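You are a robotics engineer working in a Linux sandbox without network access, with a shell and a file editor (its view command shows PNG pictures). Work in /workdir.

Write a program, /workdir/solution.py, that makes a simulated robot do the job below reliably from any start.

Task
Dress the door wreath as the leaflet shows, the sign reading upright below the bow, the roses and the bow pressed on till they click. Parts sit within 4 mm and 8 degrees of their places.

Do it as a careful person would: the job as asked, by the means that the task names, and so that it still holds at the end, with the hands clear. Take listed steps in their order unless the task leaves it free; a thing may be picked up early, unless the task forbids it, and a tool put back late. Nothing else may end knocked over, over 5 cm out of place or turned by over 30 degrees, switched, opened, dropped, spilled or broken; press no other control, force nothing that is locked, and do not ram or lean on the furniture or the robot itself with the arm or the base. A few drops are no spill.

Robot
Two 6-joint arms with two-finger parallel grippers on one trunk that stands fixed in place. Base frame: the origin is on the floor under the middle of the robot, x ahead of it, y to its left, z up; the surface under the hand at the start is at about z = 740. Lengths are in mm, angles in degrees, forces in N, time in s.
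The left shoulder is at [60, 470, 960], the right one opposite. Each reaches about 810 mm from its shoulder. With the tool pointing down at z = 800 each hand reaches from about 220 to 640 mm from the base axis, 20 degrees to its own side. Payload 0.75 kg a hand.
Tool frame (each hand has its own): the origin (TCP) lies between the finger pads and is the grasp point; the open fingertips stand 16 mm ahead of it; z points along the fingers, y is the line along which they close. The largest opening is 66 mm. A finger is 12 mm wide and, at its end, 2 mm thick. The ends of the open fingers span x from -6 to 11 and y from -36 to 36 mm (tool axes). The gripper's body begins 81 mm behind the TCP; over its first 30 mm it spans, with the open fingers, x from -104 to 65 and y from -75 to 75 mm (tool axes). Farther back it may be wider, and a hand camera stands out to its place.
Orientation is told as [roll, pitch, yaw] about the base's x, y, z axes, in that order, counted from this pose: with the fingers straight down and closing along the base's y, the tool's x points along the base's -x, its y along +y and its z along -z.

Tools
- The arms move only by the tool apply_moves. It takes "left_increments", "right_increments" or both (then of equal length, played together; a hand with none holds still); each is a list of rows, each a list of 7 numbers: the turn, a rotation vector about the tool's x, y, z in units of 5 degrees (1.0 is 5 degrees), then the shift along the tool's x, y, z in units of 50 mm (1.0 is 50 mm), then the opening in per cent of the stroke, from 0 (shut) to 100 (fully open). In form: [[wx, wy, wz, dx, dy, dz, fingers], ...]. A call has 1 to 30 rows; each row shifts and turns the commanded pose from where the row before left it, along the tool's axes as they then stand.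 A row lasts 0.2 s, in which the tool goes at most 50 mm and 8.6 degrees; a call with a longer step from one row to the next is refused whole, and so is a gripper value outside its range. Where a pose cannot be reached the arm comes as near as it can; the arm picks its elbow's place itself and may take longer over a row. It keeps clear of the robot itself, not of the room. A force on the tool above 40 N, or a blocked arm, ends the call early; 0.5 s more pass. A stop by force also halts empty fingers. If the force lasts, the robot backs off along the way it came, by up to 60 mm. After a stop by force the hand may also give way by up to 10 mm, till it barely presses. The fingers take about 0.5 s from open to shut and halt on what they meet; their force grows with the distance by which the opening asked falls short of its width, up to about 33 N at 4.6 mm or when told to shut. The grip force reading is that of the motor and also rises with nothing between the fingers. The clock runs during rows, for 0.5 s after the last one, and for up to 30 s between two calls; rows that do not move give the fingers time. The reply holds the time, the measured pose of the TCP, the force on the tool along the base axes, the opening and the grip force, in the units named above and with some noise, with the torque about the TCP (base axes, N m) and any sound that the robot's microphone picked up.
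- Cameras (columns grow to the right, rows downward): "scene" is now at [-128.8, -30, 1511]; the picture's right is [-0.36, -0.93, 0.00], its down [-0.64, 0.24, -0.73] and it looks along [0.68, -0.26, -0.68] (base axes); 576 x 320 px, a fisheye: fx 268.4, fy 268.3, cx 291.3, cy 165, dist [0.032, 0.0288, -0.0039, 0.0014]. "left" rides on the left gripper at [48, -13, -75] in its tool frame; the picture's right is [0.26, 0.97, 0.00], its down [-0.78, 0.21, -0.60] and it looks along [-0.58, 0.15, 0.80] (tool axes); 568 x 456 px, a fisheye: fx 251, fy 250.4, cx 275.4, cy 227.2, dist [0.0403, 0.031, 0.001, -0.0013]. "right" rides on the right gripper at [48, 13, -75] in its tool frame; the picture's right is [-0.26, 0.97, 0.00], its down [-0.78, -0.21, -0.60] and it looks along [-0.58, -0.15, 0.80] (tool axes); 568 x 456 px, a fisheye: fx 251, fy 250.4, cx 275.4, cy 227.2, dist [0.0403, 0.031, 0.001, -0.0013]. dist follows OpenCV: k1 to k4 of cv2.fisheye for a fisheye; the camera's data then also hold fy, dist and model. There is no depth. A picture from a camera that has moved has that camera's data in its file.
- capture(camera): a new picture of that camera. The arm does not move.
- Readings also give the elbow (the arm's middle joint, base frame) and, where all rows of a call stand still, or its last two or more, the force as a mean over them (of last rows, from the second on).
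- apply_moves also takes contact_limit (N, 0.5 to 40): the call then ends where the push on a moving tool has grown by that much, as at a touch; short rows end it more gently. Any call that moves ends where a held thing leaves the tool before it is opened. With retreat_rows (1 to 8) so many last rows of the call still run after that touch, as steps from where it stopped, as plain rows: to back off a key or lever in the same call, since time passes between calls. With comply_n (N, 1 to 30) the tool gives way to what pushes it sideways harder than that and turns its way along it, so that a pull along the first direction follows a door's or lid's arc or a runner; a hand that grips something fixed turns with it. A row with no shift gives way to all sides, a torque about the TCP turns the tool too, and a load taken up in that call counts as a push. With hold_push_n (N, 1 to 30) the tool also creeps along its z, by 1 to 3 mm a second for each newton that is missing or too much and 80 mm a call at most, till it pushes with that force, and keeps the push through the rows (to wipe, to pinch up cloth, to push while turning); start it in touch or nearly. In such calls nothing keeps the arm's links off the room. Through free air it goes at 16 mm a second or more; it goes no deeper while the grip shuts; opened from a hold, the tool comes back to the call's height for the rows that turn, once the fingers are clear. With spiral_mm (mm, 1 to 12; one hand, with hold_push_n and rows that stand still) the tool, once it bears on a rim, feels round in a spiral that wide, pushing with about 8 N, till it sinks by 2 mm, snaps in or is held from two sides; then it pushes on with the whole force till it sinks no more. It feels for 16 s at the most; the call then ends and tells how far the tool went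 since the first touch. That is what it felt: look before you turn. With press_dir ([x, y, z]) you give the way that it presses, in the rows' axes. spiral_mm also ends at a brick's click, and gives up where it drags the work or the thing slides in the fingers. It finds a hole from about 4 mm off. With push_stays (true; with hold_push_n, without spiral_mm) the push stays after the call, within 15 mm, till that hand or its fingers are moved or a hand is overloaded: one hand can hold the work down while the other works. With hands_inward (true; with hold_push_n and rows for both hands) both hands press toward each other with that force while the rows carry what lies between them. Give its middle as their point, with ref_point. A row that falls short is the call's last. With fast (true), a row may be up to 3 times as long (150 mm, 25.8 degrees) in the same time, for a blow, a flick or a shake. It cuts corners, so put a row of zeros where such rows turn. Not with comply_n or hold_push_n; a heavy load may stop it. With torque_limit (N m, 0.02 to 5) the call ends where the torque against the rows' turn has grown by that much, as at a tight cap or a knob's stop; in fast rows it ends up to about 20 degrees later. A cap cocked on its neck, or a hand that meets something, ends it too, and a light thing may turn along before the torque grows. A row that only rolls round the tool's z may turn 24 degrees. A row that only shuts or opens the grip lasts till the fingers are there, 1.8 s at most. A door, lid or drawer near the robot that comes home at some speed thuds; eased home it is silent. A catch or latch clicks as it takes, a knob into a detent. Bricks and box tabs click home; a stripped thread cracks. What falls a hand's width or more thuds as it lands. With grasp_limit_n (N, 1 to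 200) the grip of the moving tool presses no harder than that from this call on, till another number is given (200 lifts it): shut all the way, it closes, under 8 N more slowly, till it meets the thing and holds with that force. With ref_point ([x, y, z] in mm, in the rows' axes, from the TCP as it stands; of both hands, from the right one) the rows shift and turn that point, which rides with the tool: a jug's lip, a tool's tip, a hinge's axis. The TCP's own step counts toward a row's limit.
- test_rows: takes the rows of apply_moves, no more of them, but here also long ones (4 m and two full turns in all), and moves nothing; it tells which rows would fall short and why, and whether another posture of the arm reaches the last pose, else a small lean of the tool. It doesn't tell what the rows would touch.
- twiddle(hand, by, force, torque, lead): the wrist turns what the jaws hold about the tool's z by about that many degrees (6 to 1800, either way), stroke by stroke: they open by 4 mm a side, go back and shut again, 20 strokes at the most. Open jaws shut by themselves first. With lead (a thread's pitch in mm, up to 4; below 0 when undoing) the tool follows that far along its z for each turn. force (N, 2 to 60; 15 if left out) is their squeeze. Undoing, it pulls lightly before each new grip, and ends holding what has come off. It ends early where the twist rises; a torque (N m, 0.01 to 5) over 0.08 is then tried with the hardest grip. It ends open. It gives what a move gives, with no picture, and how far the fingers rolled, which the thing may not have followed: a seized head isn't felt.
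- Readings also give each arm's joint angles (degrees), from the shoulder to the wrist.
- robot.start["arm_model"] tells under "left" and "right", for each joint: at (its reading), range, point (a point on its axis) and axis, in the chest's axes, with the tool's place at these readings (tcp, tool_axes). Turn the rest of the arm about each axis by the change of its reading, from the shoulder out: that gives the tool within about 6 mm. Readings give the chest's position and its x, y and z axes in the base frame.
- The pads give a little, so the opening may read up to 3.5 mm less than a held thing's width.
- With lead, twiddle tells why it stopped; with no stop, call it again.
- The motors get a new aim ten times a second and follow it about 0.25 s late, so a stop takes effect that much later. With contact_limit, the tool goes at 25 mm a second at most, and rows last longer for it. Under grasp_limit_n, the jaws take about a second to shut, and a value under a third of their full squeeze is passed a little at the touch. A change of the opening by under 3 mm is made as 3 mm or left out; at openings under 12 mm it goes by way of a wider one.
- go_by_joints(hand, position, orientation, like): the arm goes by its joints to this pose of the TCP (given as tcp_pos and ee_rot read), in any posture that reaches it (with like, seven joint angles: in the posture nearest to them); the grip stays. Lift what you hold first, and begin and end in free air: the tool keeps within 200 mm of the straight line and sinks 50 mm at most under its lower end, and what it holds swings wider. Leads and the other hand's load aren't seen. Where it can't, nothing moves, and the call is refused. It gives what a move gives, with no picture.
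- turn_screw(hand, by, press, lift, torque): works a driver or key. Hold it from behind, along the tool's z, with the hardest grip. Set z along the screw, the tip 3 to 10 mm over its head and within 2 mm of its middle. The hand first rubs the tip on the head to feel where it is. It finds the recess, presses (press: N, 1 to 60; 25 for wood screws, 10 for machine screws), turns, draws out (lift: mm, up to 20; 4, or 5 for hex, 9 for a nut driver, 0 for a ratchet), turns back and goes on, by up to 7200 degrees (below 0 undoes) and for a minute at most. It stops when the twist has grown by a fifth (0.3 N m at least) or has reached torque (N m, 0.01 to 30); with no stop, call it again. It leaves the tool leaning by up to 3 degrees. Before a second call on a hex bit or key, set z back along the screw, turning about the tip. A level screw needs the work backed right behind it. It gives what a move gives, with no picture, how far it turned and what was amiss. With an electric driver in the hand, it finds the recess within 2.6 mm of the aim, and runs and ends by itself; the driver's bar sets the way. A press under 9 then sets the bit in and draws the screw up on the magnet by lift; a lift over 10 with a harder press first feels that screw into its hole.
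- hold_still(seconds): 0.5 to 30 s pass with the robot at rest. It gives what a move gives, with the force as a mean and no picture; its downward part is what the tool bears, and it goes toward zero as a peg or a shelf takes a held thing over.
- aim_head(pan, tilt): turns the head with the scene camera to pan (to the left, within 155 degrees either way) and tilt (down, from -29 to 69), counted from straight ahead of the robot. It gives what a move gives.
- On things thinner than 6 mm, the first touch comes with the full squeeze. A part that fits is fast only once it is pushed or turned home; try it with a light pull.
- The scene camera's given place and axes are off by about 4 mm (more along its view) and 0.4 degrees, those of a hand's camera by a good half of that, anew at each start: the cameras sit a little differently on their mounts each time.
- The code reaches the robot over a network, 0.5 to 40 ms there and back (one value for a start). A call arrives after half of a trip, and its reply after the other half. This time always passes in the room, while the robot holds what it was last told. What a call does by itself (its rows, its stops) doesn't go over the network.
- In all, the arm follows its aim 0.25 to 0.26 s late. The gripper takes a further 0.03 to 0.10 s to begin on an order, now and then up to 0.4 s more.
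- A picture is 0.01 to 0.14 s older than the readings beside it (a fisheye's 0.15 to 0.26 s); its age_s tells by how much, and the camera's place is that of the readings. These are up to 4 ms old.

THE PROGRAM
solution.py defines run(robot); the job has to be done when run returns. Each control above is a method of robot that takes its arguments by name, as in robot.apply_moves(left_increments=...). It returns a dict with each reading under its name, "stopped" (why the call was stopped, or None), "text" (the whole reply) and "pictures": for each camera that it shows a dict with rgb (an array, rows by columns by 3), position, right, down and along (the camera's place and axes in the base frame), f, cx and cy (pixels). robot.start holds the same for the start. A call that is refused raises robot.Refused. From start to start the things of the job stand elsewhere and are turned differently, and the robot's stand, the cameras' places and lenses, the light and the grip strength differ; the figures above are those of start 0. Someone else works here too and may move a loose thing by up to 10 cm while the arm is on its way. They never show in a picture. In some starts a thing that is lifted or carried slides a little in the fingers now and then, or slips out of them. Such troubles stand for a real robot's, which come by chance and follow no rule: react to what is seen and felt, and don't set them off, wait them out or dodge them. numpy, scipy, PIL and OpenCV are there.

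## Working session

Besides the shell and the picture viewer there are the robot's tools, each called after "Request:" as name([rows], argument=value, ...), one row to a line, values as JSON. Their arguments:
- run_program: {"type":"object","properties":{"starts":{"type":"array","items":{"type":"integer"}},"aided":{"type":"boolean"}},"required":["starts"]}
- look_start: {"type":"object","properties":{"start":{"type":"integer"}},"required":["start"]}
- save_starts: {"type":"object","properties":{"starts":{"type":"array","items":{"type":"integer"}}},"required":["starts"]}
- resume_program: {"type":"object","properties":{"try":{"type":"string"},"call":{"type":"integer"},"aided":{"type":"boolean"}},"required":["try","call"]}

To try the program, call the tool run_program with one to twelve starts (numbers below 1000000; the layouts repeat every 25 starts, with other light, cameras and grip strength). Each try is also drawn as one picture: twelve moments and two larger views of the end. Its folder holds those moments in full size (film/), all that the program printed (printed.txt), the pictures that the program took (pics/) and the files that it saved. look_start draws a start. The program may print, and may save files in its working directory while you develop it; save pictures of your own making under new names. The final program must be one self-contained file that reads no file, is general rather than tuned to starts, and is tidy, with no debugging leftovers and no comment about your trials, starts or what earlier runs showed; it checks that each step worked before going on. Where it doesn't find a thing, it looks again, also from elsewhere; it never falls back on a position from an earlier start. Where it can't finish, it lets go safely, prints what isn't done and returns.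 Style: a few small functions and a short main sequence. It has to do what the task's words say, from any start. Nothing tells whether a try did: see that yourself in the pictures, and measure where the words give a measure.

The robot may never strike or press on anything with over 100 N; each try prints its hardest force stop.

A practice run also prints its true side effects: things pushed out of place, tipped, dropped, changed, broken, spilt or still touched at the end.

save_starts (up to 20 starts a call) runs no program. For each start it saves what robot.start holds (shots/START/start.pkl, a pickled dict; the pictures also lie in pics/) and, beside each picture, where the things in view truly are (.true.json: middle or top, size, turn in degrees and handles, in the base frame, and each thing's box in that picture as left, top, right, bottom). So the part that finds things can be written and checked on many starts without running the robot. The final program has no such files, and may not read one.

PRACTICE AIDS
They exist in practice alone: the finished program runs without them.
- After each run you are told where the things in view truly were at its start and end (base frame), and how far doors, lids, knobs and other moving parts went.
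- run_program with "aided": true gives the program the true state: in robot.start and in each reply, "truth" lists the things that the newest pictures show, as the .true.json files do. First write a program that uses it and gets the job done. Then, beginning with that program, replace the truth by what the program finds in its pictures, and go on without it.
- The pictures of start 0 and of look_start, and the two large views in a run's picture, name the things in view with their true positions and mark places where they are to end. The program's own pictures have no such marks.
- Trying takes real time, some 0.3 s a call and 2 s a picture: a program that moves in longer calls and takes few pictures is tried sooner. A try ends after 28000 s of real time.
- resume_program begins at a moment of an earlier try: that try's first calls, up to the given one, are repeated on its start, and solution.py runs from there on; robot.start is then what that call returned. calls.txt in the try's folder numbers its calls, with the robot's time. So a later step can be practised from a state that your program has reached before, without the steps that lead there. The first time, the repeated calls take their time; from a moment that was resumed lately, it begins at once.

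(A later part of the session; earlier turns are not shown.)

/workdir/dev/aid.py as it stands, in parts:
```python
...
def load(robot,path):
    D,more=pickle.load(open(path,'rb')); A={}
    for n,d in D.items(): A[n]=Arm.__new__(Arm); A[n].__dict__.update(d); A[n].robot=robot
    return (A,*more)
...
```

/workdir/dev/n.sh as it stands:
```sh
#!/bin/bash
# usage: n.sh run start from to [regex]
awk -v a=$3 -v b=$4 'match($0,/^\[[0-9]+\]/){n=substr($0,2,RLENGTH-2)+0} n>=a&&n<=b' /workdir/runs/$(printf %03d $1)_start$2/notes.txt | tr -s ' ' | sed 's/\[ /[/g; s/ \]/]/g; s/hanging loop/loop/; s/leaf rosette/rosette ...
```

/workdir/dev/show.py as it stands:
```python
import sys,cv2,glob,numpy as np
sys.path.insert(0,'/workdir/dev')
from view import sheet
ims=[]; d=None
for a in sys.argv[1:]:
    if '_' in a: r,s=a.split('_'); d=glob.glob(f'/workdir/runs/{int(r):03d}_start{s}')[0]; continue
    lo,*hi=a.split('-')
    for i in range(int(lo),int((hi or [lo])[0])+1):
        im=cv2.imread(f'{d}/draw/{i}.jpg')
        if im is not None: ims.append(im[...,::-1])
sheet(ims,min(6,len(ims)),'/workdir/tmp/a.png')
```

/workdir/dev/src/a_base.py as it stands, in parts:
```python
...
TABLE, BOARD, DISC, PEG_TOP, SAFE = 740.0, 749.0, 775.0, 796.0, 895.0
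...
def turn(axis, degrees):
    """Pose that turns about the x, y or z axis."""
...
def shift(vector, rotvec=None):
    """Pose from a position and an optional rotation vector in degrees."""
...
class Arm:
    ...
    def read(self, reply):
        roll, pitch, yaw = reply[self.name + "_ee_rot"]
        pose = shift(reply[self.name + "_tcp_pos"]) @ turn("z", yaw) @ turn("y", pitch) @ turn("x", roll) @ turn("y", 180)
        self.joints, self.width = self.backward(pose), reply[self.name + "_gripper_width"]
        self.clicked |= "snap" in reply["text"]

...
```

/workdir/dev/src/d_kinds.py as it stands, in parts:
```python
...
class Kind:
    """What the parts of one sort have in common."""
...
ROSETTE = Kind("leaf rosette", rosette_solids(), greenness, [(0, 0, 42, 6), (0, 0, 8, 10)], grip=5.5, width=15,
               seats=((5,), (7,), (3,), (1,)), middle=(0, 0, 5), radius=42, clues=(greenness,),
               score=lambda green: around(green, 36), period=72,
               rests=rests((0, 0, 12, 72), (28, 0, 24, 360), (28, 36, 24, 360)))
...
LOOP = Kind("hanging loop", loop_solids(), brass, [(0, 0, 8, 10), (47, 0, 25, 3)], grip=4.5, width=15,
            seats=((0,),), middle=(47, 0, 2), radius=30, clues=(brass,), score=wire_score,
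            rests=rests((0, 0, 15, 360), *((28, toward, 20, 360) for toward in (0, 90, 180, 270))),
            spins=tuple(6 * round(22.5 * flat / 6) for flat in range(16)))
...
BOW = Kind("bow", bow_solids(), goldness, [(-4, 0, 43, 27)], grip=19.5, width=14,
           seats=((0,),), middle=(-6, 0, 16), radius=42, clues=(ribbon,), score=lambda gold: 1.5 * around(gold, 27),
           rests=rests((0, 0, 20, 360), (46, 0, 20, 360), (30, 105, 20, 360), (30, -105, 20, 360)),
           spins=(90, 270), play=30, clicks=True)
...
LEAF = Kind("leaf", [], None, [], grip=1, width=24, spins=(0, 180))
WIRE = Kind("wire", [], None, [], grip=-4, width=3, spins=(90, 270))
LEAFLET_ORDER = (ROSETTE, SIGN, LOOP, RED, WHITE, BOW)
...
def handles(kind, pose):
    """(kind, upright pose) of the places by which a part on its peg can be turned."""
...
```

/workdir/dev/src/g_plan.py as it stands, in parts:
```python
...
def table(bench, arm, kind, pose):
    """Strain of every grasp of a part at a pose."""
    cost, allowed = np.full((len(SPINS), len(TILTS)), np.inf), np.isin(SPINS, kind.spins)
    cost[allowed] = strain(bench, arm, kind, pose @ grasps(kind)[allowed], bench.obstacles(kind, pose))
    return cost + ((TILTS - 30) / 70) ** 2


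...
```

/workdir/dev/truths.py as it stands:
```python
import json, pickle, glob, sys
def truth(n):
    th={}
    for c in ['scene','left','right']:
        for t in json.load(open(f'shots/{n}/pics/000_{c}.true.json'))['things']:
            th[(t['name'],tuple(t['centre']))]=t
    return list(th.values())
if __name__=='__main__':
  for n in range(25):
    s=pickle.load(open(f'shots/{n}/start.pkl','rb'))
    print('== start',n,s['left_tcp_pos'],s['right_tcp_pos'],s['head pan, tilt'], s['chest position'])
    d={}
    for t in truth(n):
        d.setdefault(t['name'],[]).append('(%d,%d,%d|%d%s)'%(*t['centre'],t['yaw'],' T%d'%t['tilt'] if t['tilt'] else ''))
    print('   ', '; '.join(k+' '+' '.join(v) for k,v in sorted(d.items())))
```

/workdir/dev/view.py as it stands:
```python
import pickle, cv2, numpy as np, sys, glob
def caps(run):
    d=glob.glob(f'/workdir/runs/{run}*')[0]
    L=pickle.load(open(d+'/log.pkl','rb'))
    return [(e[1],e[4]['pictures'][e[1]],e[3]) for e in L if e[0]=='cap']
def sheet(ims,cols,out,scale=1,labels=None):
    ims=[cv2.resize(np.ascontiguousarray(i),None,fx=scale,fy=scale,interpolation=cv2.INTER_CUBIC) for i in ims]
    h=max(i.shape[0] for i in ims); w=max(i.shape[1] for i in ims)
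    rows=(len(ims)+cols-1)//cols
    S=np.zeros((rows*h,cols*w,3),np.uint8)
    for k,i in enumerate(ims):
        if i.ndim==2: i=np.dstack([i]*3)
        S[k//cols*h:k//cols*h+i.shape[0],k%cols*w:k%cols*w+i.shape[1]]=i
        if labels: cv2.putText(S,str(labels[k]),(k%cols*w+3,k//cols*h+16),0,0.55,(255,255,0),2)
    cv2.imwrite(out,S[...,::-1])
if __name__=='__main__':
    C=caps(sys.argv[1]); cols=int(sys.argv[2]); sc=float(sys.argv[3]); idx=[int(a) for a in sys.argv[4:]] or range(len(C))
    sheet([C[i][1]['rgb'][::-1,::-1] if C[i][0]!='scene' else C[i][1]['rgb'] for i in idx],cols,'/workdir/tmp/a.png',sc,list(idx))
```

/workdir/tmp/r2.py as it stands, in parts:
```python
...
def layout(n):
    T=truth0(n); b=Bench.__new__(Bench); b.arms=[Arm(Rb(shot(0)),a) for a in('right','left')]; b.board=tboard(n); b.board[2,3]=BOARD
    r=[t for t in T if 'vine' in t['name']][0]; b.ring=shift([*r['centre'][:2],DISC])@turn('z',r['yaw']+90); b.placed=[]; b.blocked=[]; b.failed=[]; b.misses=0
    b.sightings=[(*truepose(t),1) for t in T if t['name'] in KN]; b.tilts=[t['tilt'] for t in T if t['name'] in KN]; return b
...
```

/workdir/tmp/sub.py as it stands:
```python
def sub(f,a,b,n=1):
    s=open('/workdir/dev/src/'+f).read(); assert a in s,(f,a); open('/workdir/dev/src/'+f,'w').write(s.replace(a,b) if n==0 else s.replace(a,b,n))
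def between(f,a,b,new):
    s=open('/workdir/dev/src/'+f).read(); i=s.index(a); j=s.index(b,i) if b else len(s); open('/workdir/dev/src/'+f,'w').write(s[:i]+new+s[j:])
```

```bash
cd /workdir && cat dev/lib.py tmp/r2.py | head -80; for s in 1 19 21 23; do echo "== $s"; W=150 dev/n.sh 33 $s 100 400 "grab|take hold|EXP|TROUB|note|inspect"; done
```

```text
import sys, glob, pickle, time
sys.path.insert(0,'/workdir/dev')
for f in sorted(glob.glob('/workdir/dev/src/[a-w]_*.py')): exec(compile(open(f).read(),f,'exec'))
TRACE=lambda *a,**k:None
from view import sheet
from truths import truth as truth0
np.set_printoptions(precision=2,suppress=True,linewidth=220)
class Rb:
    def __init__(s,start): s.start=start
def shot(n): return pickle.load(open(f'/workdir/shots/{n}/start.pkl','rb'))
def rgb(v): return (np.clip(v.colour,0,1)*255).astype(np.uint8)
def crop(view,c,half,solids=(),n=300,gamma=1,solids2=()):
    eye=view.pose[:3,3]; d=np.asarray(c,float)-eye; D=norm(d); d/=D
    r=np.cross(d,[0,0,1.]); r/=norm(r); u=np.cross(r,d); a=np.linspace(-half,half,n)
    uv=view.project(c+a[None,:,None]*r-a[:,None,None]*u).astype(np.float32)
    im=cv2.remap(rgb(view),uv,None,cv2.INTER_CUBIC)
    if gamma!=1: im=(255*(im/255.)**gamma).astype(np.uint8)
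    for S,col in((solids,(0,255,255)),(solids2,(255,0,255))):
      if len(S):
        P,N,_=outline(view.project,S,3.0); ok=sample(view.clear,view.project(P))[0]>.9; Q=P-eye; Q=Q*(D/(Q@d))[:,None]
        for x,y,o in zip(Q@r,Q@u,ok): cv2.circle(im,(int(round((x+half)/(2*half)*(n-1))),int(round((half-y)/(2*half)*(n-1)))),1 if o else 0,col,-1)
    return im
def mkview(im,pose,focus,centre,dist,hand=None):
    v=View(dict(rgb=im,f=focus[0],fy=focus[1],cx=centre[0],cy=centre[1],dist=list(dist),position=pose[:3,3],right=pose[:3,0],down=pose[:3,1],along=pose[:3,2]))
    if hand is not None: v.name,v.tool=hand[:2]; v.hide(v.tool,finger_solids(hand[2]),6)
    return v
def data(n,tag='020'):
    o=pickle.load(open(f'/workdir/runs/{tag}_start{n}/views.pkl','rb'))
    return dict(scene=mkview(*o['scene'][0]),truth=o['scene'][1],survey=[mkview(*p) for p,_ in o['survey']],close=[(t,[mkview(*p) for p,_ in V],[x for _,x in V]) for t,V in o['close']])
def runlog(tag): return pickle.load(open(glob.glob(f'/workdir/runs/{tag}')[0]+'/log.pkl','rb'))
def u8(x): return (np.clip(x,0,1)*255).astype(np.uint8)
KN={'red rose head':RED,'white rose head':WHITE,'leaf rosette':ROSETTE,'gold bow':BOW,'hanging loop':LOOP,'welcome sign':SIGN}
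def tpose(t):
    k=KN[t['name']]; off={BOW:[12,0,0],LOOP:[-31.5,0,0],ROSETTE:[0,4.2,0]}.get(k,[0,0,0]); z=t['foot_top_z'][0]
    if k is LOOP and z in(748,739): z+=1
    return shift([*t['centre'][:2],z])@turn('z',t['yaw']+90)@shift(off)
def data2(n,tag='021'):
    o=pickle.load(open(f'/workdir/runs/{tag}_start{n}/views.pkl','rb'))
    T={}
    for a,V in o['survey'].items():
        for p,tr in V:
            for t in tr: T[t['name'],tuple(t['centre'])]=t
    return dict(scene=mkview(*o['scene'][0]),truth=list(T.values()),survey={a:[mkview(*p) for p,_ in V] for a,V in o['survey'].items()},close=[(t,V) for t,V in o['close']],cal=o['cal'],start=o['start'])
def tboard(n):
    b=[t for t in truth0(n%25) if 'board' in t['name']][0]; return shift(b['centre'])@turn('z',b['yaw']+90)
import json, os
class Replay:
    """Views of a finished run by call number (as in notes.txt)."""
    def __init__(s,run,start):
        s.d=glob.glob(f'/workdir/runs/{run:03d}_start{start}')[0]; s.L=pickle.load(open(s.d+'/log.pkl','rb'))
        F=sorted((f for f in glob.glob(s.d+'/pics/*.png') if '/000_' not in f),key=lambda f:int(os.path.basename(f).split('_')[0]))
        s.files=dict(zip(s.caps(1,99999),F))
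        s.arms={a:Arm(Rb(shot(0)),a) for a in('left','right')}
        if os.path.exists(s.d+'/cal.pkl'):
            for a,(e,b,m) in pickle.load(open(s.d+'/cal.pkl','rb')).items(): s.arms[a].errors,s.arms[a].base,s.arms[a].mount=e,b,m
        else:
            for h in pickle.load(open(s.d+'/hand.pkl','rb')): s.arms[h['hand'][0][0][5][0]].errors=h['errors']
            for a,arm in s.arms.items():
                n=[n for n in s.caps(1,200) if s.L[n-1][1]['camera']==a][0]; arm.read(s.L[n-2][2]); arm.mount=inverse(arm.forward(arm.joints))@camera_pose(s.pic(n,a))
    def pic(s,n,a):
        f=s.files[n][:-4]; p=json.load(open(f+'.json')); p['rgb']=cv2.imread(f+'.png')[...,::-1]; return p
    def caps(s,a,b): return [n for n in range(a,min(b,len(s.L))+1) if s.L[n-1][0]=='capture']
    def view(s,n):
        a=s.L[n-1][1]['camera']
        if a=='scene': return View(s.pic(n,a))
        s.arms[a].read(s.L[n-2][2]); return View(s.pic(n,a),s.arms[a])
    def truth(s,n): return s.L[n-1][2].get('truth',[])
    def last(s,n,count=3): return [s.view(c) for c in s.caps(max(1,n-80),n)[-count:]]
exec(open('/workdir/dev/lib.py').read())
def truepose(t):
    k=KN[t['name']]; p=tpose(t)
    return k,p
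def layout(n):
    T=truth0(n); b=Bench.__new__(Bench); b.arms=[Arm(Rb(shot(0)),a) for a in('right','left')]; b.board=tboard(n); b.board[2,3]=BOARD
    r=[t for t in T if 'vine' in t['name']][0]; b.ring=shift([*r['centre'][:2],DISC])@turn('z',r['yaw']+90); b.placed=[]; b.blocked=[]; b.failed=[]; b.misses=0
    b.sightings=[(*truepose(t),1) for t in T if t['name'] in KN]; b.tilts=[t['tilt'] for t in T if t['name'] in KN]; return b
if __name__=='__main__':
  for n in range(25):
    b=layout(n); row=[]
    for (k,p,_),tl in zip(b.sightings,b.tilts):
== 1
[126] note right [('red', 458, -423, 0.98), ('red', 380, 12, 0.97), ('red', 506, -234, 0.95), ('red', 587, -252, 0.94), ('sig', 356, 48, 0.42), ('bow'
[126] note left [('red', 380, 6, 0.97), ('lea', 692, 387, 0.71), ('lea', 659, 258, 0.7), ('lea', 542, 375, 0.49), ('lea', 545, 255, 0.47), ('sig', 419
[126] EXP yaw 94.91491417081615 94.0
[135] take hold vine [174.4 450.1 0.4] left 0 2.45
[145] grab vine 43.0 [-0.3 -0.3 -0.9] [46.1 53.8 63.6 -30.7 58.4 90.5]
[170] take hold vine [135.6 407.8 0.9] left 1 2.37
[180] grab vine 43.0 [0.6 0.1 0.2] [45.1 53.4 64.2 -30.8 55.7 85.8]
[205] EXP yaw 3.4078756074243315 2.0
[219] inspect red rose 0.7 [381.3 7 748.1] 0 -3 parterr [8.3 10 -0.9] T 0 yaw -2 #12
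[229] grab red rose 52.2 [-0.1 0.8 -0.9] [55.4 42.8 80.6 1.4 36.7 5.8]
[245] take hold peg [-104.8 -6.2 0] left 0 2.01
[257] grab peg 4.1 [0 0 0.5] [45.7 49.4 63.1 8.5 48.1 -13.2]
== 19
[116] note right [('red', 511, -232, 0.98), ('red', 385, -133, 0.98), ('red', 313, -55, 0.96), ('red', 283, -334, 0.91), ('bow', 679, -226, 0.82), ('w
[116] note left [('lea', 622, 491, 0.81), ('lea', 496, 500, 0.8), ('lea', 592, 323, 0.79), ('lea', 454, 344, 0.76), ('sig', 328, 395, 0.83), ('bow', 4
[116] EXP yaw -89.17441851802234 -88.0
[125] take hold vine [253 -279.4 1.3] left 2 1.16
[135] grab vine 43.0 [0.3 -0.7 1.5] [33 47.6 71 3.6 54.4 -34.2]
[160] take hold vine [168.1 -236 0.9] left 1 1.05
[169] grab vine 42.9 [0 0.5 -1.6] [32.6 46.8 73.2 3 52.9 -27.8]
[194] EXP yaw -0.061682628184742204 1.0
[194] take hold peg [-21.2 -21.2 0] left 0 1.9
[207] grab peg 4.2 [-1.3 0.9 0.3] [54.9 38.8 82.1 2.1 51.5 -16.2]
[223] take hold peg [-35 -0.1 0] left 0 2.5
[236] grab peg 3.8 [1 -1.3 1.8] [53.3 38.3 84.4 8.5 67.4 27.7]
[249] take hold peg [-0.2 -15 0] right 0 1.76
[260] grab peg 3.8 [1.9 0.4 1] [56.9 43.3 74 1.8 45.4 -10.4]
== 21
[120] note right [('red', 552, -200, 0.99), ('red', 456, -248, 0.98), ('red', 321, -425, 0.98), ('red', 384, -170, 0.98), ('bow', 633, -314, 0.98), ('
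[120] note left [('lea', 654, 397, 0.82), ('lea', 657, 217, 0.81), ('lea', 519, 400, 0.8), ('lea', 513, 241, 0.78), ('sig', 390, 292, 0.83), ('bow', 6
[120] EXP yaw -91.74076032680448 -91.0
[129] take hold vine [160.9 -327.1 0.4] left 3 1.24
[140] grab vine 42.9 [0.5 -0.2 -1] [44.8 45.9 75.5 -7.5 48.5 18.4]
[165] take hold vine [109.7 -279.5 -0.1] left 2 1.2
[176] grab vine 42.8 [-1 0.1 0] [45.3 45.1 76.8 -8.9 48.8 25.2]
[201] EXP yaw -0.8465214690137493 0.0
== 23
[128] note right [('red', 355, -64, 0.97), ('red', 493, -169, 0.97), ('red', 586, -304, 0.97), ('red', 355, -157, 0.96), ('bow', 601, -163, 0.87), ('w
[128] note left [('lea', 643, 488, 0.81), ('lea', 604, 341, 0.79), ('lea', 490, 341, 0.78), ('lea', 493, 491, 0.75), ('sig', 364, 389, 0.87), ('bow', 
[128] EXP yaw 87.79251702629173 88.0
[137] take hold vine [94.8 434.5 1.5] left 0 1.2
[146] grab vine 42.8 [-0.3 1.1 -1.9] [35.8 39.3 89.4 -17.1 46.3 68.4]
[171] take hold vine [42.6 347.9 1.2] left 1 1.11
[180] grab vine 42.8 [-0.2 0.8 -1] [34.9 39.9 87.8 -15.8 46.3 63]
[205] EXP yaw 1.4304556166194273 1.0
[214] inspect loop 0.5 [292.7 28.3 744.5] 4 3 parterr [-4.8 -2.1 -3.5] T 0 yaw 0 #11
[226] grab loop 14.1 [0.5 1 0.1] [58.9 47.4 74 4.7 64.9 36.9]
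[242] take hold peg [-105 -2.6 0] left 0 2.08
[255] grab peg 4.2 [0.7 0.3 0.2] [44.5 43.1 73.5 1.1 65.4 -1.6]
[271] take hold peg [0 -25 0] right 0 1.78
[283] grab peg 4.0 [-0.5 0.2 -1] [52 45 71.8 4.1 42.9 -0.2]
```

```bash
cd /workdir && cat tmp/fl.py; python3 tmp/fl.py 29 15 left 1490-1504; python3 tmp/fl.py 29 15 left 1522-1536;  python3 tmp/fl.py 29 16 left 1310-1323; python3 dev/show.py 29_15 213-230
```

```text
import sys,pickle,glob
L=pickle.load(open(f'/workdir/runs/{int(sys.argv[1]):03d}_start{sys.argv[2]}/log.pkl','rb')); a=sys.argv[3]
for rg in sys.argv[4:]:
  lo,hi=map(int,rg.split('-'))
  for n in range(lo,hi+1):
    nm,kw,r=L[n-1]
    if nm=='capture': print(n,'capture'); continue
    print(n,round(r['time_s'],1),r[a+'_tcp_pos'],r[a+'_wrist_force'],r[a+'_gripper_width'],r[a+'_grip_force'],{k:v for k,v in kw.items() if 'incr' not in k and k!='press_dir'},(r['stopped'] or '')[:70],[l for l in r['text'].split('\n') if 'heard' in l])
1490 2091.7 [569.7, 73.4, 779.8] [2.9, -3.1, 1.0] 17.3 0.1 {}  []
1491 2092.6 [569.8, 73.6, 780.1] [-9.7, 9.1, 0.0] 17.3 0.0 {}  []
1492 2093.6 [571.1, 72.5, 783.1] [1.7, -1.0, -3.7] 17.3 0.1 {}  []
1493 2094.5 [570.8, 73.5, 783.3] [-7.0, 5.5, 1.2] 17.3 0.1 {}  []
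1494 2095.4 [571.0, 73.2, 781.5] [-11.4, 9.9, 1.6] 17.3 0.1 {}  []
1495 2097.2 [570.5, 73.0, 781.2] [3.6, -2.9, 3.1] 2.7 20.2 {'grasp_limit_n': 20}  []
1496 2098.2 [570.1, 73.0, 781.1] [3.3, -1.7, 1.7] 2.7 20.2 {'grasp_limit_n': 20}  []
1497 2099.3 [567.5, 79.5, 781.1] [11.6, -10.5, -3.5] 2.7 20.8 {}  []
1498 2100.7 [568.3, 79.9, 782.0] [6.3, -3.7, 0.0] 9.5 0.0 {}  []
1499 2101.6 [568.3, 79.9, 781.9] [2.9, -2.5, -0.4] 9.5 0.1 {}  []
1500 2103.5 [567.6, 81.4, 810.7] [3.2, -1.1, -3.7] 9.5 0.0 {}  []
1501 2104.8 [567.1, 81.7, 810.3] [-4.7, 3.3, -0.4] 17.5 0.2 {}  []
1502 2105.8 [567.2, 81.7, 810.4] [-4.3, 4.0, -0.5] 17.5 0.2 {}  []
1503 2107.8 [566.7, 80.6, 887.4] [-6.0, 4.6, -3.0] 17.5 0.0 {}  []
1504 2111.8 [548.5, 101.1, 899.1] [14.5, -8.9, 0.8] 17.5 0.0 {}  []
1522 2134.6 [571.8, 81.1, 893.1] [5.8, -4.9, -2.0] 17.5 0.0 {}  []
1523 capture
1524 2137.4 [575.9, 78.4, 819.7] [2.0, -1.4, 2.8] 17.5 0.1 {}  []
1525 2138.3 [574.3, 79.5, 815.1] [1.4, -1.8, 1.7] 17.5 0.1 {}  []
1526 2140.2 [573.3, 78.8, 785.2] [0.7, 0.4, 2.2] 17.5 0.1 {}  []
1527 2142.0 [571.8, 77.5, 783.3] [0.4, 0.7, 2.2] 2.9 20.0 {'grasp_limit_n': 20}  []
1528 2142.9 [571.8, 77.4, 783.2] [-0.9, 0.0, 2.4] 2.9 20.1 {'grasp_limit_n': 20}  []
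1529 2144.1 [573.5, 69.9, 783.7] [-9.3, 8.6, 1.7] 2.7 19.2 {}  []
1530 2145.2 [573.5, 69.8, 783.7] [-11.0, 8.5, 1.8] 9.7 0.2 {}  []
1531 2146.1 [573.6, 69.8, 783.7] [-10.0, 7.1, 1.1] 9.7 0.1 {}  []
1532 2148.0 [573.8, 70.1, 814.6] [5.1, -3.8, -4.3] 9.7 0.0 {}  []
1533 2149.2 [573.6, 70.3, 814.6] [-6.1, 5.3, -0.6] 16.7 0.0 {}  []
1534 2150.1 [573.7, 70.3, 814.7] [-5.3, 4.5, 0.0] 16.7 0.0 {}  []
1535 2152.0 [572.8, 71.0, 883.5] [-5.2, 4.5, -2.1] 16.7 0.2 {}  []
1536 2154.4 [550.7, 93.3, 899.4] [13.4, -9.9, -0.6] 16.7 0.0 {}  []
1310 1856.6 [537.1, 118.4, 812.9] [1.4, -1.3, 1.3] 16.6 0.1 {}  []
1311 1857.5 [536.3, 120.1, 813.2] [6.1, -4.5, -3.3] 16.6 0.0 {}  []
1312 1859.0 [540.0, 119.0, 789.3] [0.7, -1.0, 2.4] 16.6 0.1 {}  []
1313 1860.1 [540.4, 119.4, 788.5] [-1.1, 0.5, 1.5] 16.6 0.0 {}  []
1314 1861.3 [537.5, 120.3, 784.3] [0.5, -0.8, 1.6] 16.6 0.0 {}  []
1315 1863.0 [536.7, 120.1, 783.4] [-5.4, 3.9, 1.6] 2.8 20.0 {'grasp_limit_n': 20}  []
1316 1863.9 [536.7, 120.1, 783.4] [-4.8, 4.5, 3.1] 2.8 20.5 {'grasp_limit_n': 20}  []
1317 1865.0 [534.3, 125.5, 782.5] [8.6, -6.4, -3.4] 2.8 20.2 {}  []
1318 1865.9 [533.4, 127.1, 781.1] [10.3, -7.0, -4.0] 9.6 0.2 {}  []
1319 1866.8 [533.4, 127.1, 781.3] [10.5, -7.4, -3.7] 9.6 0.1 {}  []
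1320 1868.8 [532.7, 126.9, 812.3] [3.4, -3.8, -3.7] 9.6 0.0 {}  []
1321 1869.7 [533.4, 126.4, 814.9] [3.4, -2.3, -3.1] 16.6 0.0 {}  []
1322 1870.6 [533.5, 126.3, 815.2] [3.1, -2.8, -2.8] 16.6 0.2 {}  []
1323 1872.5 [532.9, 125.0, 895.8] [1.7, -1.2, -3.6] 16.6 0.1 {}  []
```

View /workdir/tmp/a.png

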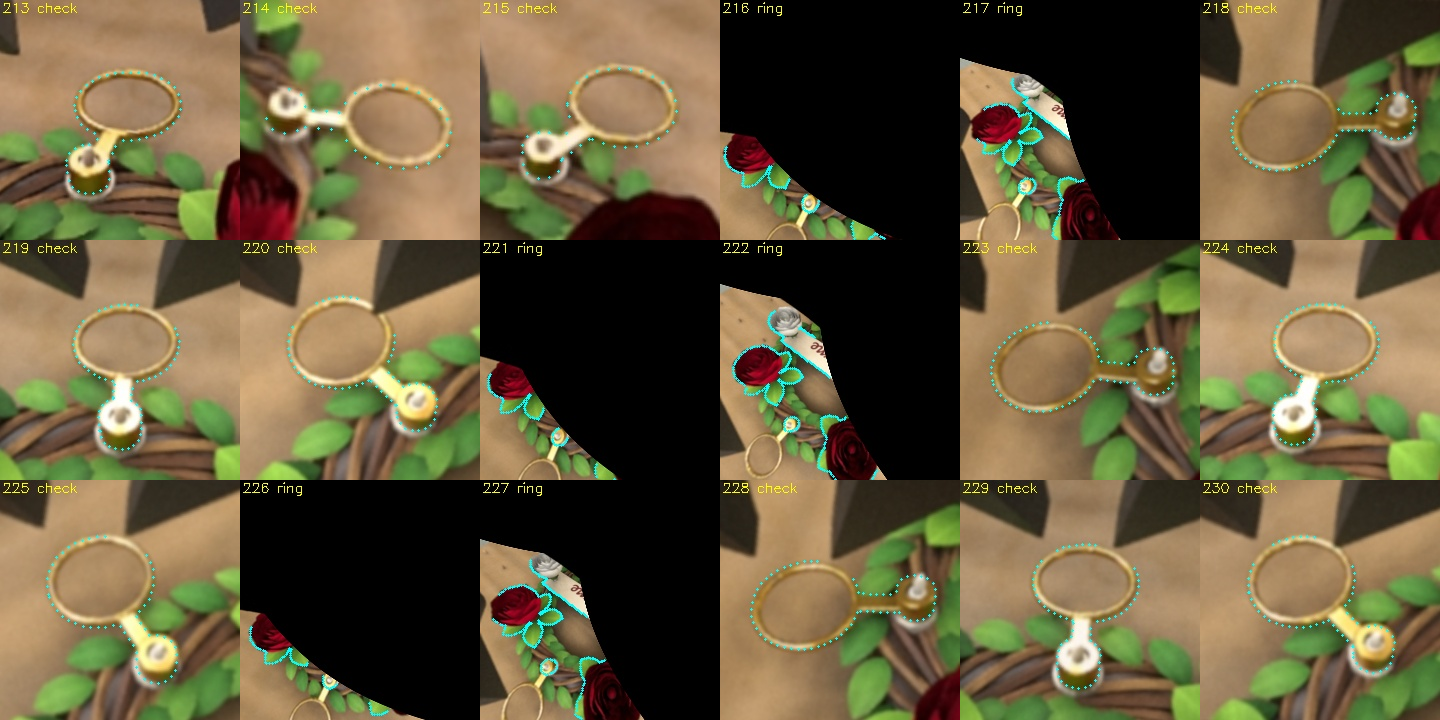

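```bash
cd /workdir && W=170 dev/n.sh 29 15 1470 1630; W=170 dev/n.sh 29 16 1300 1445
```

```text
[1476] ring 0.55 [409.6 60.3 775.4] 1.9 [-0.1 0.9 0.4] ringerr [-3.4 6.3] 0.9 #212
[1476] check loop 0.52 [-1.7 -0.9 3.2] 10.2 -7.2 ringerr [-3.4 6.3] 0.9 parterr [-4.8 6.3 14.5] T 9 yaw 1 #215
[1476] take hold wire (0, 0, 0) left 11 6.22
[1482] ring 0.43 [411.4 58.2 774.6] 1.9 [1.9 -2.1 -0.8] ringerr [-1.6 4.2] 0.9 #216
[1496] grab wire 2.7 [-0.1 -0.1 -0.5] [40.4 64.2 38.5 -9.4 61 21]
[1517] ring 0.49 [412.3 56.1 775.4] 0.5 [0.9 -2.2 0.9] ringerr [-1.7 5.1] 0.5 #217
[1517] check loop 0.46 [-0.8 -0.2 1.6] 6.2 7.1 ringerr [-1.7 5.1] 0.5 parterr [-3.3 6.2 10.9] T 8 yaw 0 #220
[1517] take hold wire (0, 0, 0) left 10 5.67
[1523] ring 0.39 [413.1 55.9 775.4] 0.3 [0.8 -0.2 -0.1] ringerr [-0.9 4.9] 0.3 #221
[1528] grab wire 2.9 [-1.9 -1.4 -1] [39.5 62.6 41.3 -7.7 58.9 18.2]
[1549] ring 0.48 [410.2 57.9 775.5] 1.7 [-2.8 2 0.2] ringerr [-1.8 3.9] 0.7 #222
[1549] check loop 0.46 [-0.7 0.3 1.6] 7.5 -6.1 ringerr [-1.8 3.9] 0.7 parterr [-3.1 5.9 11.9] T 9 yaw 0 #225
[1549] take hold wire (0, 0, 0) left 11 6.49
[1554] ring 0.41 [411 57.9 775.1] 1.2 [0.7 -0.1 -0.4] ringerr [-1 3.9] 0.2 #226
[1562] grab wire 2.7 [-0.3 -1 1.1] [40.4 63.2 40 -9.3 59.7 21.4]
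[1583] ring 0.48 [412.4 56 775.3] -0.0 [1.4 -1.8 0.2] ringerr [-1.6 5] 1.0 #227
[1583] check loop 0.46 [-1 0.1 1.7] 6.4 6.1 ringerr [-1.6 5] 1.0 parterr [-3.4 6.9 10.8] T 8 yaw -1 #230
[1583] take hold wire (0, 0, 0) left 10 5.88
[1589] ring 0.39 [412.9 56.3 775.1] -0.3 [0.5 0.3 -0.2] ringerr [-1.1 5.3] 0.7 #231
[1597] grab wire 2.7 [1.1 -1.6 3.5] [39.4 62.8 40.1 -7.2 59.3 15.9]
[1603] TROUBLE the loop does not lie as it should
[1624] ring 0.5 [412.5 56.1 775.1] 0.2 [-0.4 -0.2 0] ringerr [-2.5 5.1] 1.2 #232
[1624] check loop 0.47 [-0.8 0.8 1.4] 7.1 -2.8 ringerr [-2.5 5.1] 1.2 parterr [-2.8 7.2 10.4] T 8 yaw -1 #235
[1624] reach bow (0,) right [6.096686014366137, 1.1119748846422997]
[1303] ring 0.53 [375.4 104.3 774.9] 1.3 [-0.5 -0.6 -0.7] ringerr [-5.6 6.3] 1.3 #187
[1303] check loop 0.48 [-0.7 -0.4 2.3] 10.4 -6.6 ringerr [-5.6 6.3] 1.3 parterr [-6 8.4 13] T 9 yaw 2 #190
[1303] take hold wire (0, 0, 0) left 11 1.7
[1309] ring 0.42 [374.6 105 775.1] 1.3 [-0.8 0.7 0.2] ringerr [-6.4 7] 1.3 #191
[1312] settle 0 [3 -0.7 5.5]
[1313] settle 1 [3.4 -0.4 4.7]
[1316] grab wire 2.8 [-0.4 0.5 -0.4] [36.6 51.4 62.7 -1.1 52.8 18.2]
[1337] ring 0.47 [377.6 102.5 774.1] -0.4 [3 -2.5 -1.1] ringerr [-5.4 6.5] 0.6 #192
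[1337] check loop 0.46 [-1.6 0.3 2.5] 8.4 9.9 ringerr [-5.4 6.5] 0.6 parterr [-7 8.1 10.6] T 8 yaw 0 #195
[1337] take hold wire (0, 0, 0) left 10 1.43
[1343] ring 0.4 [377 102.3 774.9] -0.3 [-0.6 -0.2 0.8] ringerr [-6 6.3] 0.7 #196
[1348] grab wire 4.0 [-1.7 0.4 -2.1] [35.9 50.4 64.6 -0.8 51.6 17.5]
[1369] ring 0.45 [375.7 104 774] 1.0 [-1.3 1.7 -0.9] ringerr [-5.3 6] 1.0 #197
[1369] check loop 0.46 [-1.6 0.6 1.7] 9.0 -5.3 ringerr [-5.3 6] 1.0 parterr [-7.5 9.1 11] T 9 yaw 0 #200
[1369] take hold wire (0, 0, 0) left 10 1.74
[1375] ring 0.34 [376.6 104.7 774.6] 0.7 [0.9 0.6 0.7] ringerr [-4.4 6.7] 0.7 #201
[1382] grab wire 5.4 [0.4 -0.6 -0.5] [35.3 52.7 60.2 3.7 53.2 -0]
[1403] ring 0.46 [377.9 101.4 774.2] -1.2 [1.3 -3.2 -0.5] ringerr [-5.1 7.4] 0.8 #202
[1403] check loop 0.47 [-2.1 -0 2.7] 9.0 7.7 ringerr [-5.1 7.4] 0.8 parterr [-7.9 8.7 12.6] T 9 yaw 1 #205
[1403] take hold wire (0, 0, 0) left 10 1.48
[1409] ring 0.39 [377.6 100.9 775.2] -1.0 [-0.3 -0.5 1.1] ringerr [-5.4 6.9] 1.0 #206
[1416] grab wire 2.8 [-0.3 -0 -1.2] [36.1 51.3 62.5 -0.3 52.5 15.1]
[1422] TROUBLE the loop does not lie as it should
[1443] ring 0.46 [376.5 102.7 774.1] -0.3 [-1.1 1.8 -1.1] ringerr [-4.5 6.7] 1.7 #207
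[1443] check loop 0.46 [-2.1 1 1.9] 7.7 -3.2 ringerr [-4.5 6.7] 1.7 parterr [-7.2 9.5 10] T 8 yaw -1 #210
[1443] reach bow (0,) right [7.444377998692591, 0.6387909258084195]
[1443] take hold white rose [-0.1 -20 0] left 0 0.82
```

```bash
cd /workdir && cat > tmp/w1.py <<'E'
exec(open('/workdir/tmp/r2.py').read().split("if __name__")[0])
CAGE=Kind("wire", [], None, [], grip=-4, width=47, spins=tuple(a%360 for a in list(range(-54,55,6))+list(range(126,235,6))))
for n in range(25):
    b=layout(n); b.sightings=[]; row=[]
    for dy in (0,-55,55):
        b.ring=shift([b.board[0,3]-72,b.board[1,3]+dy,DISC])
        r=[]
        for bow in (0,1):
            b.placed=[(k,p) for k in LEAFLET_ORDER for p in k.seats if k is not LOOP and (bow or k is not BOW)]
            seat=b.seat(LOOP,(0,))
            if not bow: r.append(min(table(b,a,LOOP,seat).min() for a in b.arms))
            r.append(min(table(b,a,CAGE,seat@shift([47,0,-5])).min() for a in b.arms))
            r.append(min(table(b,a,WIRE,h).min() for a in b.arms for _,h in handles(LOOP,seat@turn('y',9 if not bow else 2))))
        row.append(np.round(r,0))
    print(n,b.board[:2,3],*row)
E
python3 tmp/w1.py
```

```text
0 [495. -70.] [ 2.  3.  3. inf  8.] [1. 1. 1. 6. 3.] [ 2. inf inf inf inf]
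1 [534.  27.] [ 3. inf inf inf inf] [ 3. inf inf inf inf] [ 2.  9.  9. inf 10.]
2 [495. -70.] [ 2.  3.  3. inf  8.] [1. 1. 1. 6. 3.] [ 2. inf inf inf inf]
3 [495.  80.] [ 2.  2.  3. 11.  7.] [ 2. 12. inf inf inf] [1. 1. 1. 6. 3.]
4 [538. -65.] [ 2. 17. inf inf inf] [ 2.  4.  4. inf  7.] [ 7. inf inf inf inf]
5 [495.  30.] [ 2.  9. 12. inf 16.] [ 2. 12. inf inf inf] [1. 2. 2. 9. 6.]
6 [445.  80.] [1. 1. 1. 5. 2.] [ 1.  2.  3. 13.  4.] [1. 1. 1. 3. 1.]
7 [495.  30.] [ 2.  9. 12. inf 16.] [ 2. 12. inf inf inf] [1. 2. 2. 9. 6.]
8 [495.  38.] [ 2.  8.  7. inf 12.] [ 2. inf inf inf inf] [1. 2. 2. 9. 5.]
9 [495. -20.] [ 2. inf inf inf inf] [ 2.  3.  3. 14.  7.] [ 2.  8.  8. inf 14.]
10 [495. -20.] [ 2. inf inf inf inf] [ 2.  3.  3. 14.  7.] [ 2.  8.  8. inf 14.]
11 [495. -20.] [ 2. inf inf inf inf] [ 2.  3.  3. 14.  7.] [ 2.  8.  8. inf 14.]
12 [508. -13.] [ 3. inf inf inf inf] [ 2.  5.  5. inf  8.] [ 2. 11. inf inf 12.]
13 [495. -20.] [ 2. inf inf inf inf] [ 2.  3.  3. 14.  7.] [ 2.  8.  8. inf 14.]
14 [495.  30.] [ 2.  9. 12. inf 16.] [ 2. 12. inf inf inf] [1. 2. 2. 9. 6.]
15 [495.  80.] [ 2.  2.  3. 11.  7.] [ 2. 12. inf inf inf] [1. 1. 1. 6. 3.]
16 [445. 130.] [1. 1. 1. 3. 2.] [1. 1. 1. 6. 2.] [1. 1. 0. 2. 1.]
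17 [445.  80.] [1. 1. 1. 5. 2.] [ 1.  2.  3. 13.  4.] [1. 1. 1. 3. 1.]
18 [495. -70.] [ 2.  3.  3. inf  8.] [1. 1. 1. 6. 3.] [ 2. inf inf inf inf]
19 [445. 130.] [1. 1. 1. 3. 2.] [1. 1. 1. 6. 2.] [1. 1. 0. 2. 1.]
20 [545. -20.] [ 6. inf inf inf inf] [ 2. 14. inf inf inf] [ 4. inf inf inf inf]
21 [495.  30.] [ 2.  9. 12. inf 16.] [ 2. 12. inf inf inf] [1. 2. 2. 9. 6.]
22 [495.  30.] [ 2.  9. 12. inf 16.] [ 2. 12. inf inf inf] [1. 2. 2. 9. 6.]
23 [487. 128.] [1. 1. 1. 6. 3.] [ 1.  2.  3. 10.  6.] [1. 1. 1. 4. 2.]
24 [495.  30.] [ 2.  9. 12. inf 16.] [ 2. 12. inf inf inf] [1. 2. 2. 9. 6.]
```

```bash
cd /workdir && python3 - <<'E'
import sys; sys.path.insert(0,'tmp')
from sub import *
between('d_kinds.py','def handles(kind, pose):','def middle_of','''def handles(kind, pose, pinned):
    """(kind, pose) of the places by which a part on its peg can be turned."""
    if kind is ROSETTE:
        return [(LEAF, pose @ turn("z", angle - 90) @ shift([30, 0, 0])) for angle in range(0, 360, 72)]
    if kind is LOOP and pinned:
        return [(WIRE, pose @ shift([47, 0, -1]) @ turn("z", angle) @ shift([22.5, 0, 0])) for angle in (-90, -75, -60, 60, 75, 90)]
    return [(kind, pose)]


''')
E
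grep -n "handles\|def twist" dev/src/*.py; grep -h "check leaf" runs/029_start{4,8,15,16,17}/notes.txt | cut -c1-70 | awk '{print $6,$7,$8,$9,$10}' | head -70 | column -c 200; python3 - <<'E'
import json,glob
for f in sorted(glob.glob('/workdir/shots/0/pics/*.true.json'))[:1]:
    for t in json.load(open(f)):
        if any(k in t['name'] for k in ('ros','loop','bow')): print(t)
E
```

```text
dev/src/d_kinds.py:108:def handles(kind, pose, pinned):
dev/src/i_moves.py:212:def twist(bench, kind, pegs, pose, angle):
dev/src/i_moves.py:216:    arm, handle = take_hold(others, handles(kind, pose))bash: column: command not found
Traceback (most recent call last):
  File "<stdin>", line 4, in <module>
  File "<stdin>", line 4, in <genexpr>
TypeError: string indices must be integers, not 'str'
```

```bash
cd /workdir && grep -h -A1 -E "grab leaf" runs/02[79]_start*/notes.txt | grep -c "grab leaf ros"; for f in runs/02[79]_start*/notes.txt; do awk '/check leaf/{c=$0} /take hold leaf/{pre=c; want=1; next} want && /check leaf/{split(pre,a,"] "); split($0,b,"] "); split(a[3],p," "); split(b[3],q," "); printf "%s->%s  ", p[2], q[2]; want=0}' $f; done; echo
```

```text
167
3.5->0.0  -9.1->-14.0  -14.0->-13.6  -13.6->-13.4  -13.4->-13.6  -13.6->-13.8  -13.8->-13.6  -13.6->-13.7  -13.7->0.7  5.1->0.2  -4.1->-8.0  -8.0->-3.9  -3.9->-1.8  -10.2->-3.8  -3.8->0.9  4.8->0.4  -3.6->-5.6  -5.6->3.8  3.8->-11.1  -11.1->-8.6  -8.6->10.0  10.0->-2.0  -15.5->-2.2  7.4->5.5  5.5->2.5  -3.9->-2.9  6.2->3.4  -4.1->-12.6  -12.6->1.4  5.3->1.0  4.6->6.1  6.1->8.9  7.0->-5.1  -5.1->0.5  5.0->0.7  -11.8->-4.0  -5.0->-4.8  -4.8->-2.9  6.2->-9.7  -9.7->-9.1  -9.1->-9.2  -9.2->-6.0  -6.0->-5.8  -5.8->-5.3  -5.3->-5.3  -5.3->-3.1  6.6->1.4  12.3->1.8  -7.5->-2.2  
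```

```bash
cd /workdir && W=150 dev/n.sh 29 17 430 740 "check|take hold|grab|TROUB|ring "; python3 tmp/fl.py 29 17 left 480-500
```

```text
[443] ring 0.4 [429.8 48 775.1] 1.6 [-0.6 -1.2 -0.6] ringerr [3.8 -2] 1.6 #48
[443] check rosette 0.49 [2.2 1.6 0.1] 0.4 6.2 ringerr [3.8 -2] 1.6 parterr [3.4 -1.4 -0.1] T 0 yaw 0 #51
[443] take hold leaf (0, 0, 0) left 3 3.72
[449] ring 0.5 [430.4 48.9 775.3] 0.5 [0.6 0.8 0.3] ringerr [4.4 -1.1] 0.5 #52
[456] grab leaf 22.8 [1 2.7 -2.8] [48.9 25.8 109.8 2.1 33.7 2]
[477] ring 0.35 [431.3 49 775.1] -0.8 [0.9 0.2 -0.2] ringerr [5.3 0] -1.8 #53
[477] check rosette 0.49 [-2.9 -3.4 0.1] 0.3 -9.7 ringerr [5.3 0] -1.8 parterr [3.3 -1.7 0.2] T 0 yaw 0 #56
[477] take hold leaf (0, 0, 0) left 1 3.87
[483] ring 0.52 [430.1 48.1 775.4] 0.9 [-1.2 -0.9 0.3] ringerr [4.1 -0.9] -0.1 #57
[488] grab leaf 23.0 [-0.4 0.4 0.8] [49.2 38.9 83.3 0 56.7 23.6]
[509] ring 0.37 [431.1 48.8 774.9] -0.5 [0.9 0.7 -0.5] ringerr [5.1 -0.2] -1.5 #58
[509] check rosette 0.49 [-3.5 -1.9 -0.2] 0.5 -9.1 ringerr [5.1 -0.2] -1.5 parterr [4.1 -0.8 -0.1] T 0 yaw 0 #61
[509] take hold leaf (0, 0, 0) left 1 4.02
[515] ring 0.53 [429.7 48.4 775.2] 0.9 [-1.4 -0.3 0.3] ringerr [3.7 -0.6] -0.1 #62
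[520] grab leaf 23.1 [-1.9 0.4 -1] [49.2 38.7 84.3 0.3 56.1 24.2]
[541] ring 0.37 [430.3 49.6 774.8] -0.5 [0.6 1.1 -0.4] ringerr [5.3 -0.4] -1.5 #63
[541] check rosette 0.5 [-3.3 -2.5 0.1] 0.5 -9.2 ringerr [5.3 -0.4] -1.5 parterr [3.6 -1.5 -0.2] T 0 yaw 0 #66
[541] take hold leaf (0, 0, 0) left 1 4.13
[547] ring 0.52 [428.9 49.3 775.5] 0.8 [-1.4 -0.3 0.7] ringerr [3.9 -0.7] -0.2 #67
[552] grab leaf 23.1 [0.6 0.2 -0.5] [48.9 38.8 83.8 0.5 56.5 23.7]
[558] TROUBLE the rosette does not lie as it should
[579] ring 0.43 [429.4 49.3 775] -0.0 [0.4 0 -0.5] ringerr [4.4 -0.7] -1.0 #68
[579] check rosette 0.51 [-1.4 -2.1 -0.2] 0.3 -6.0 ringerr [4.4 -0.7] -1.0 parterr [4.2 -1.7 -0.3] T 0 yaw 0 #71
[579] take hold leaf (0, 0, 0) left 1 4.33
[585] ring 0.52 [429.1 49.2 774.9] 0.9 [-0.3 -0.1 -0.1] ringerr [4.1 -0.8] -0.1 #72
[591] grab leaf 22.6 [0.6 0 1.2] [48.4 38.8 83.7 0.8 56.6 26.3]
[612] ring 0.42 [429.5 49.1 775.1] -0.1 [0.4 -0.1 0.2] ringerr [4.5 -0.9] -1.1 #73
[612] check rosette 0.51 [-1.4 -2 -0] 0.4 -5.8 ringerr [4.5 -0.9] -1.1 parterr [3.3 -1.8 -0.3] T 0 yaw 0 #76
[612] take hold leaf (0, 0, 0) left 1 4.22
[618] ring 0.53 [429 49.2 775] 0.9 [-0.5 0.1 -0.1] ringerr [4 -0.8] -0.1 #77
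[626] grab leaf 23.1 [-1.7 -0.1 0.5] [48.5 38.9 83.7 1.1 57 26.4]
[647] ring 0.43 [428.8 49.2 775] 0.2 [-0.2 0.1 -0.1] ringerr [3.8 -0.8] -0.8 #78
[647] check rosette 0.5 [-1.4 -1.8 0.1] 0.4 -5.3 ringerr [3.8 -0.8] -0.8 parterr [4.3 -1.8 -0.3] T 0 yaw 0 #81
[647] take hold leaf (0, 0, 0) left 1 4.19
[653] ring 0.53 [428.5 49.3 775.2] 1.1 [-0.4 0 0.2] ringerr [3.5 -0.7] 0.1 #82
[658] grab leaf 23.0 [0.4 -0.8 -0.3] [48.5 38.8 83.9 0.8 56.4 27.3]
[679] ring 0.42 [429.8 48.5 774.5] 0.3 [1.4 -0.8 -0.7] ringerr [4.8 -0.5] -0.7 #83
[679] check rosette 0.5 [-1.2 -1.9 0.2] 0.3 -5.3 ringerr [4.8 -0.5] -0.7 parterr [4.4 -1.7 -0.6] T 0 yaw 0 #86
[679] take hold leaf (0, 0, 0) left 1 4.62
[685] ring 0.52 [429.2 48.4 775] 1.3 [-0.7 -0.1 0.5] ringerr [4.2 -0.6] 0.3 #87
[693] grab leaf 23.5 [-0.5 0.8 -1.5] [48.5 39.2 83.4 0.7 57.1 27.4]
[699] TROUBLE the rosette does not lie as it should
[720] ring 0.47 [429.7 47.4 775.2] 0.9 [0.5 -1 0.2] ringerr [3.7 -1.6] -0.1 #88
[720] check rosette 0.5 [-0.4 -1 -0.1] 0.4 -3.1 ringerr [3.7 -1.6] -0.1 parterr [3.4 -1.5 0.1] T 0 yaw 0 #91
[740] ring 0.49 [429.7 47.7 774.7] 1.4 [0 0.2 -0.5] ringerr [3.7 -1.3] 0.4 #92
480 639.9 [341.4, 126.5, 896.6] [-0.2, -1.4, -4.7] 37.7 0.1 {}  []
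481 642.3 [382.4, 98.3, 894.6] [-5.1, 6.2, 0.0] 37.7 0.1 {}  []
482 643.0 [382.7, 98.0, 894.5] [-6.0, 6.6, -1.0] 37.7 0.0 {}  []
483 capture
484 644.8 [382.7, 95.8, 828.2] [1.1, -0.6, 3.2] 37.7 0.2 {}  []
485 646.7 [382.4, 97.8, 795.7] [0.7, -0.3, 2.1] 37.7 0.0 {}  []
486 647.6 [382.0, 97.5, 795.6] [-0.9, 0.9, 1.7] 37.7 0.1 {}  []
487 648.8 [381.5, 97.3, 795.5] [-3.4, 3.5, 2.2] 23.0 18.6 {'grasp_limit_n': 20}  []
488 649.7 [381.5, 97.2, 795.5] [-4.2, 3.5, 0.0] 23.0 18.6 {'grasp_limit_n': 20}  []
489 650.8 [384.2, 102.8, 795.1] [6.1, -6.2, -3.6] 23.0 18.7 {}  []
490 651.7 [384.0, 103.2, 795.0] [5.5, -7.4, -4.5] 29.9 0.1 {}  []
491 652.6 [383.9, 103.3, 795.1] [5.1, -7.6, -3.4] 29.9 0.1 {}  []
492 654.5 [383.2, 104.5, 824.0] [0.7, -0.2, -5.6] 29.9 0.1 {}  []
493 655.5 [383.9, 103.3, 826.9] [-1.1, 1.5, -3.6] 38.1 0.1 {}  []
494 656.4 [384.1, 103.1, 827.2] [-1.7, 0.8, -3.4] 38.1 0.0 {}  []
495 658.1 [384.3, 103.4, 897.6] [0.7, -1.4, -4.2] 38.1 0.1 {}  []
496 662.0 [349.4, 152.6, 901.8] [5.9, -4.3, -1.0] 38.1 0.2 {}  []
497 663.4 [351.9, 155.1, 856.3] [-0.1, 0.5, 1.7] 38.1 0.1 {}  []
498 664.1 [351.8, 155.2, 855.9] [-1.2, 0.8, 3.1] 38.1 0.2 {}  []
499 capture
500 665.4 [352.1, 155.4, 898.2] [0.7, 0.1, -4.5] 38.1 0.1 {}  []
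```

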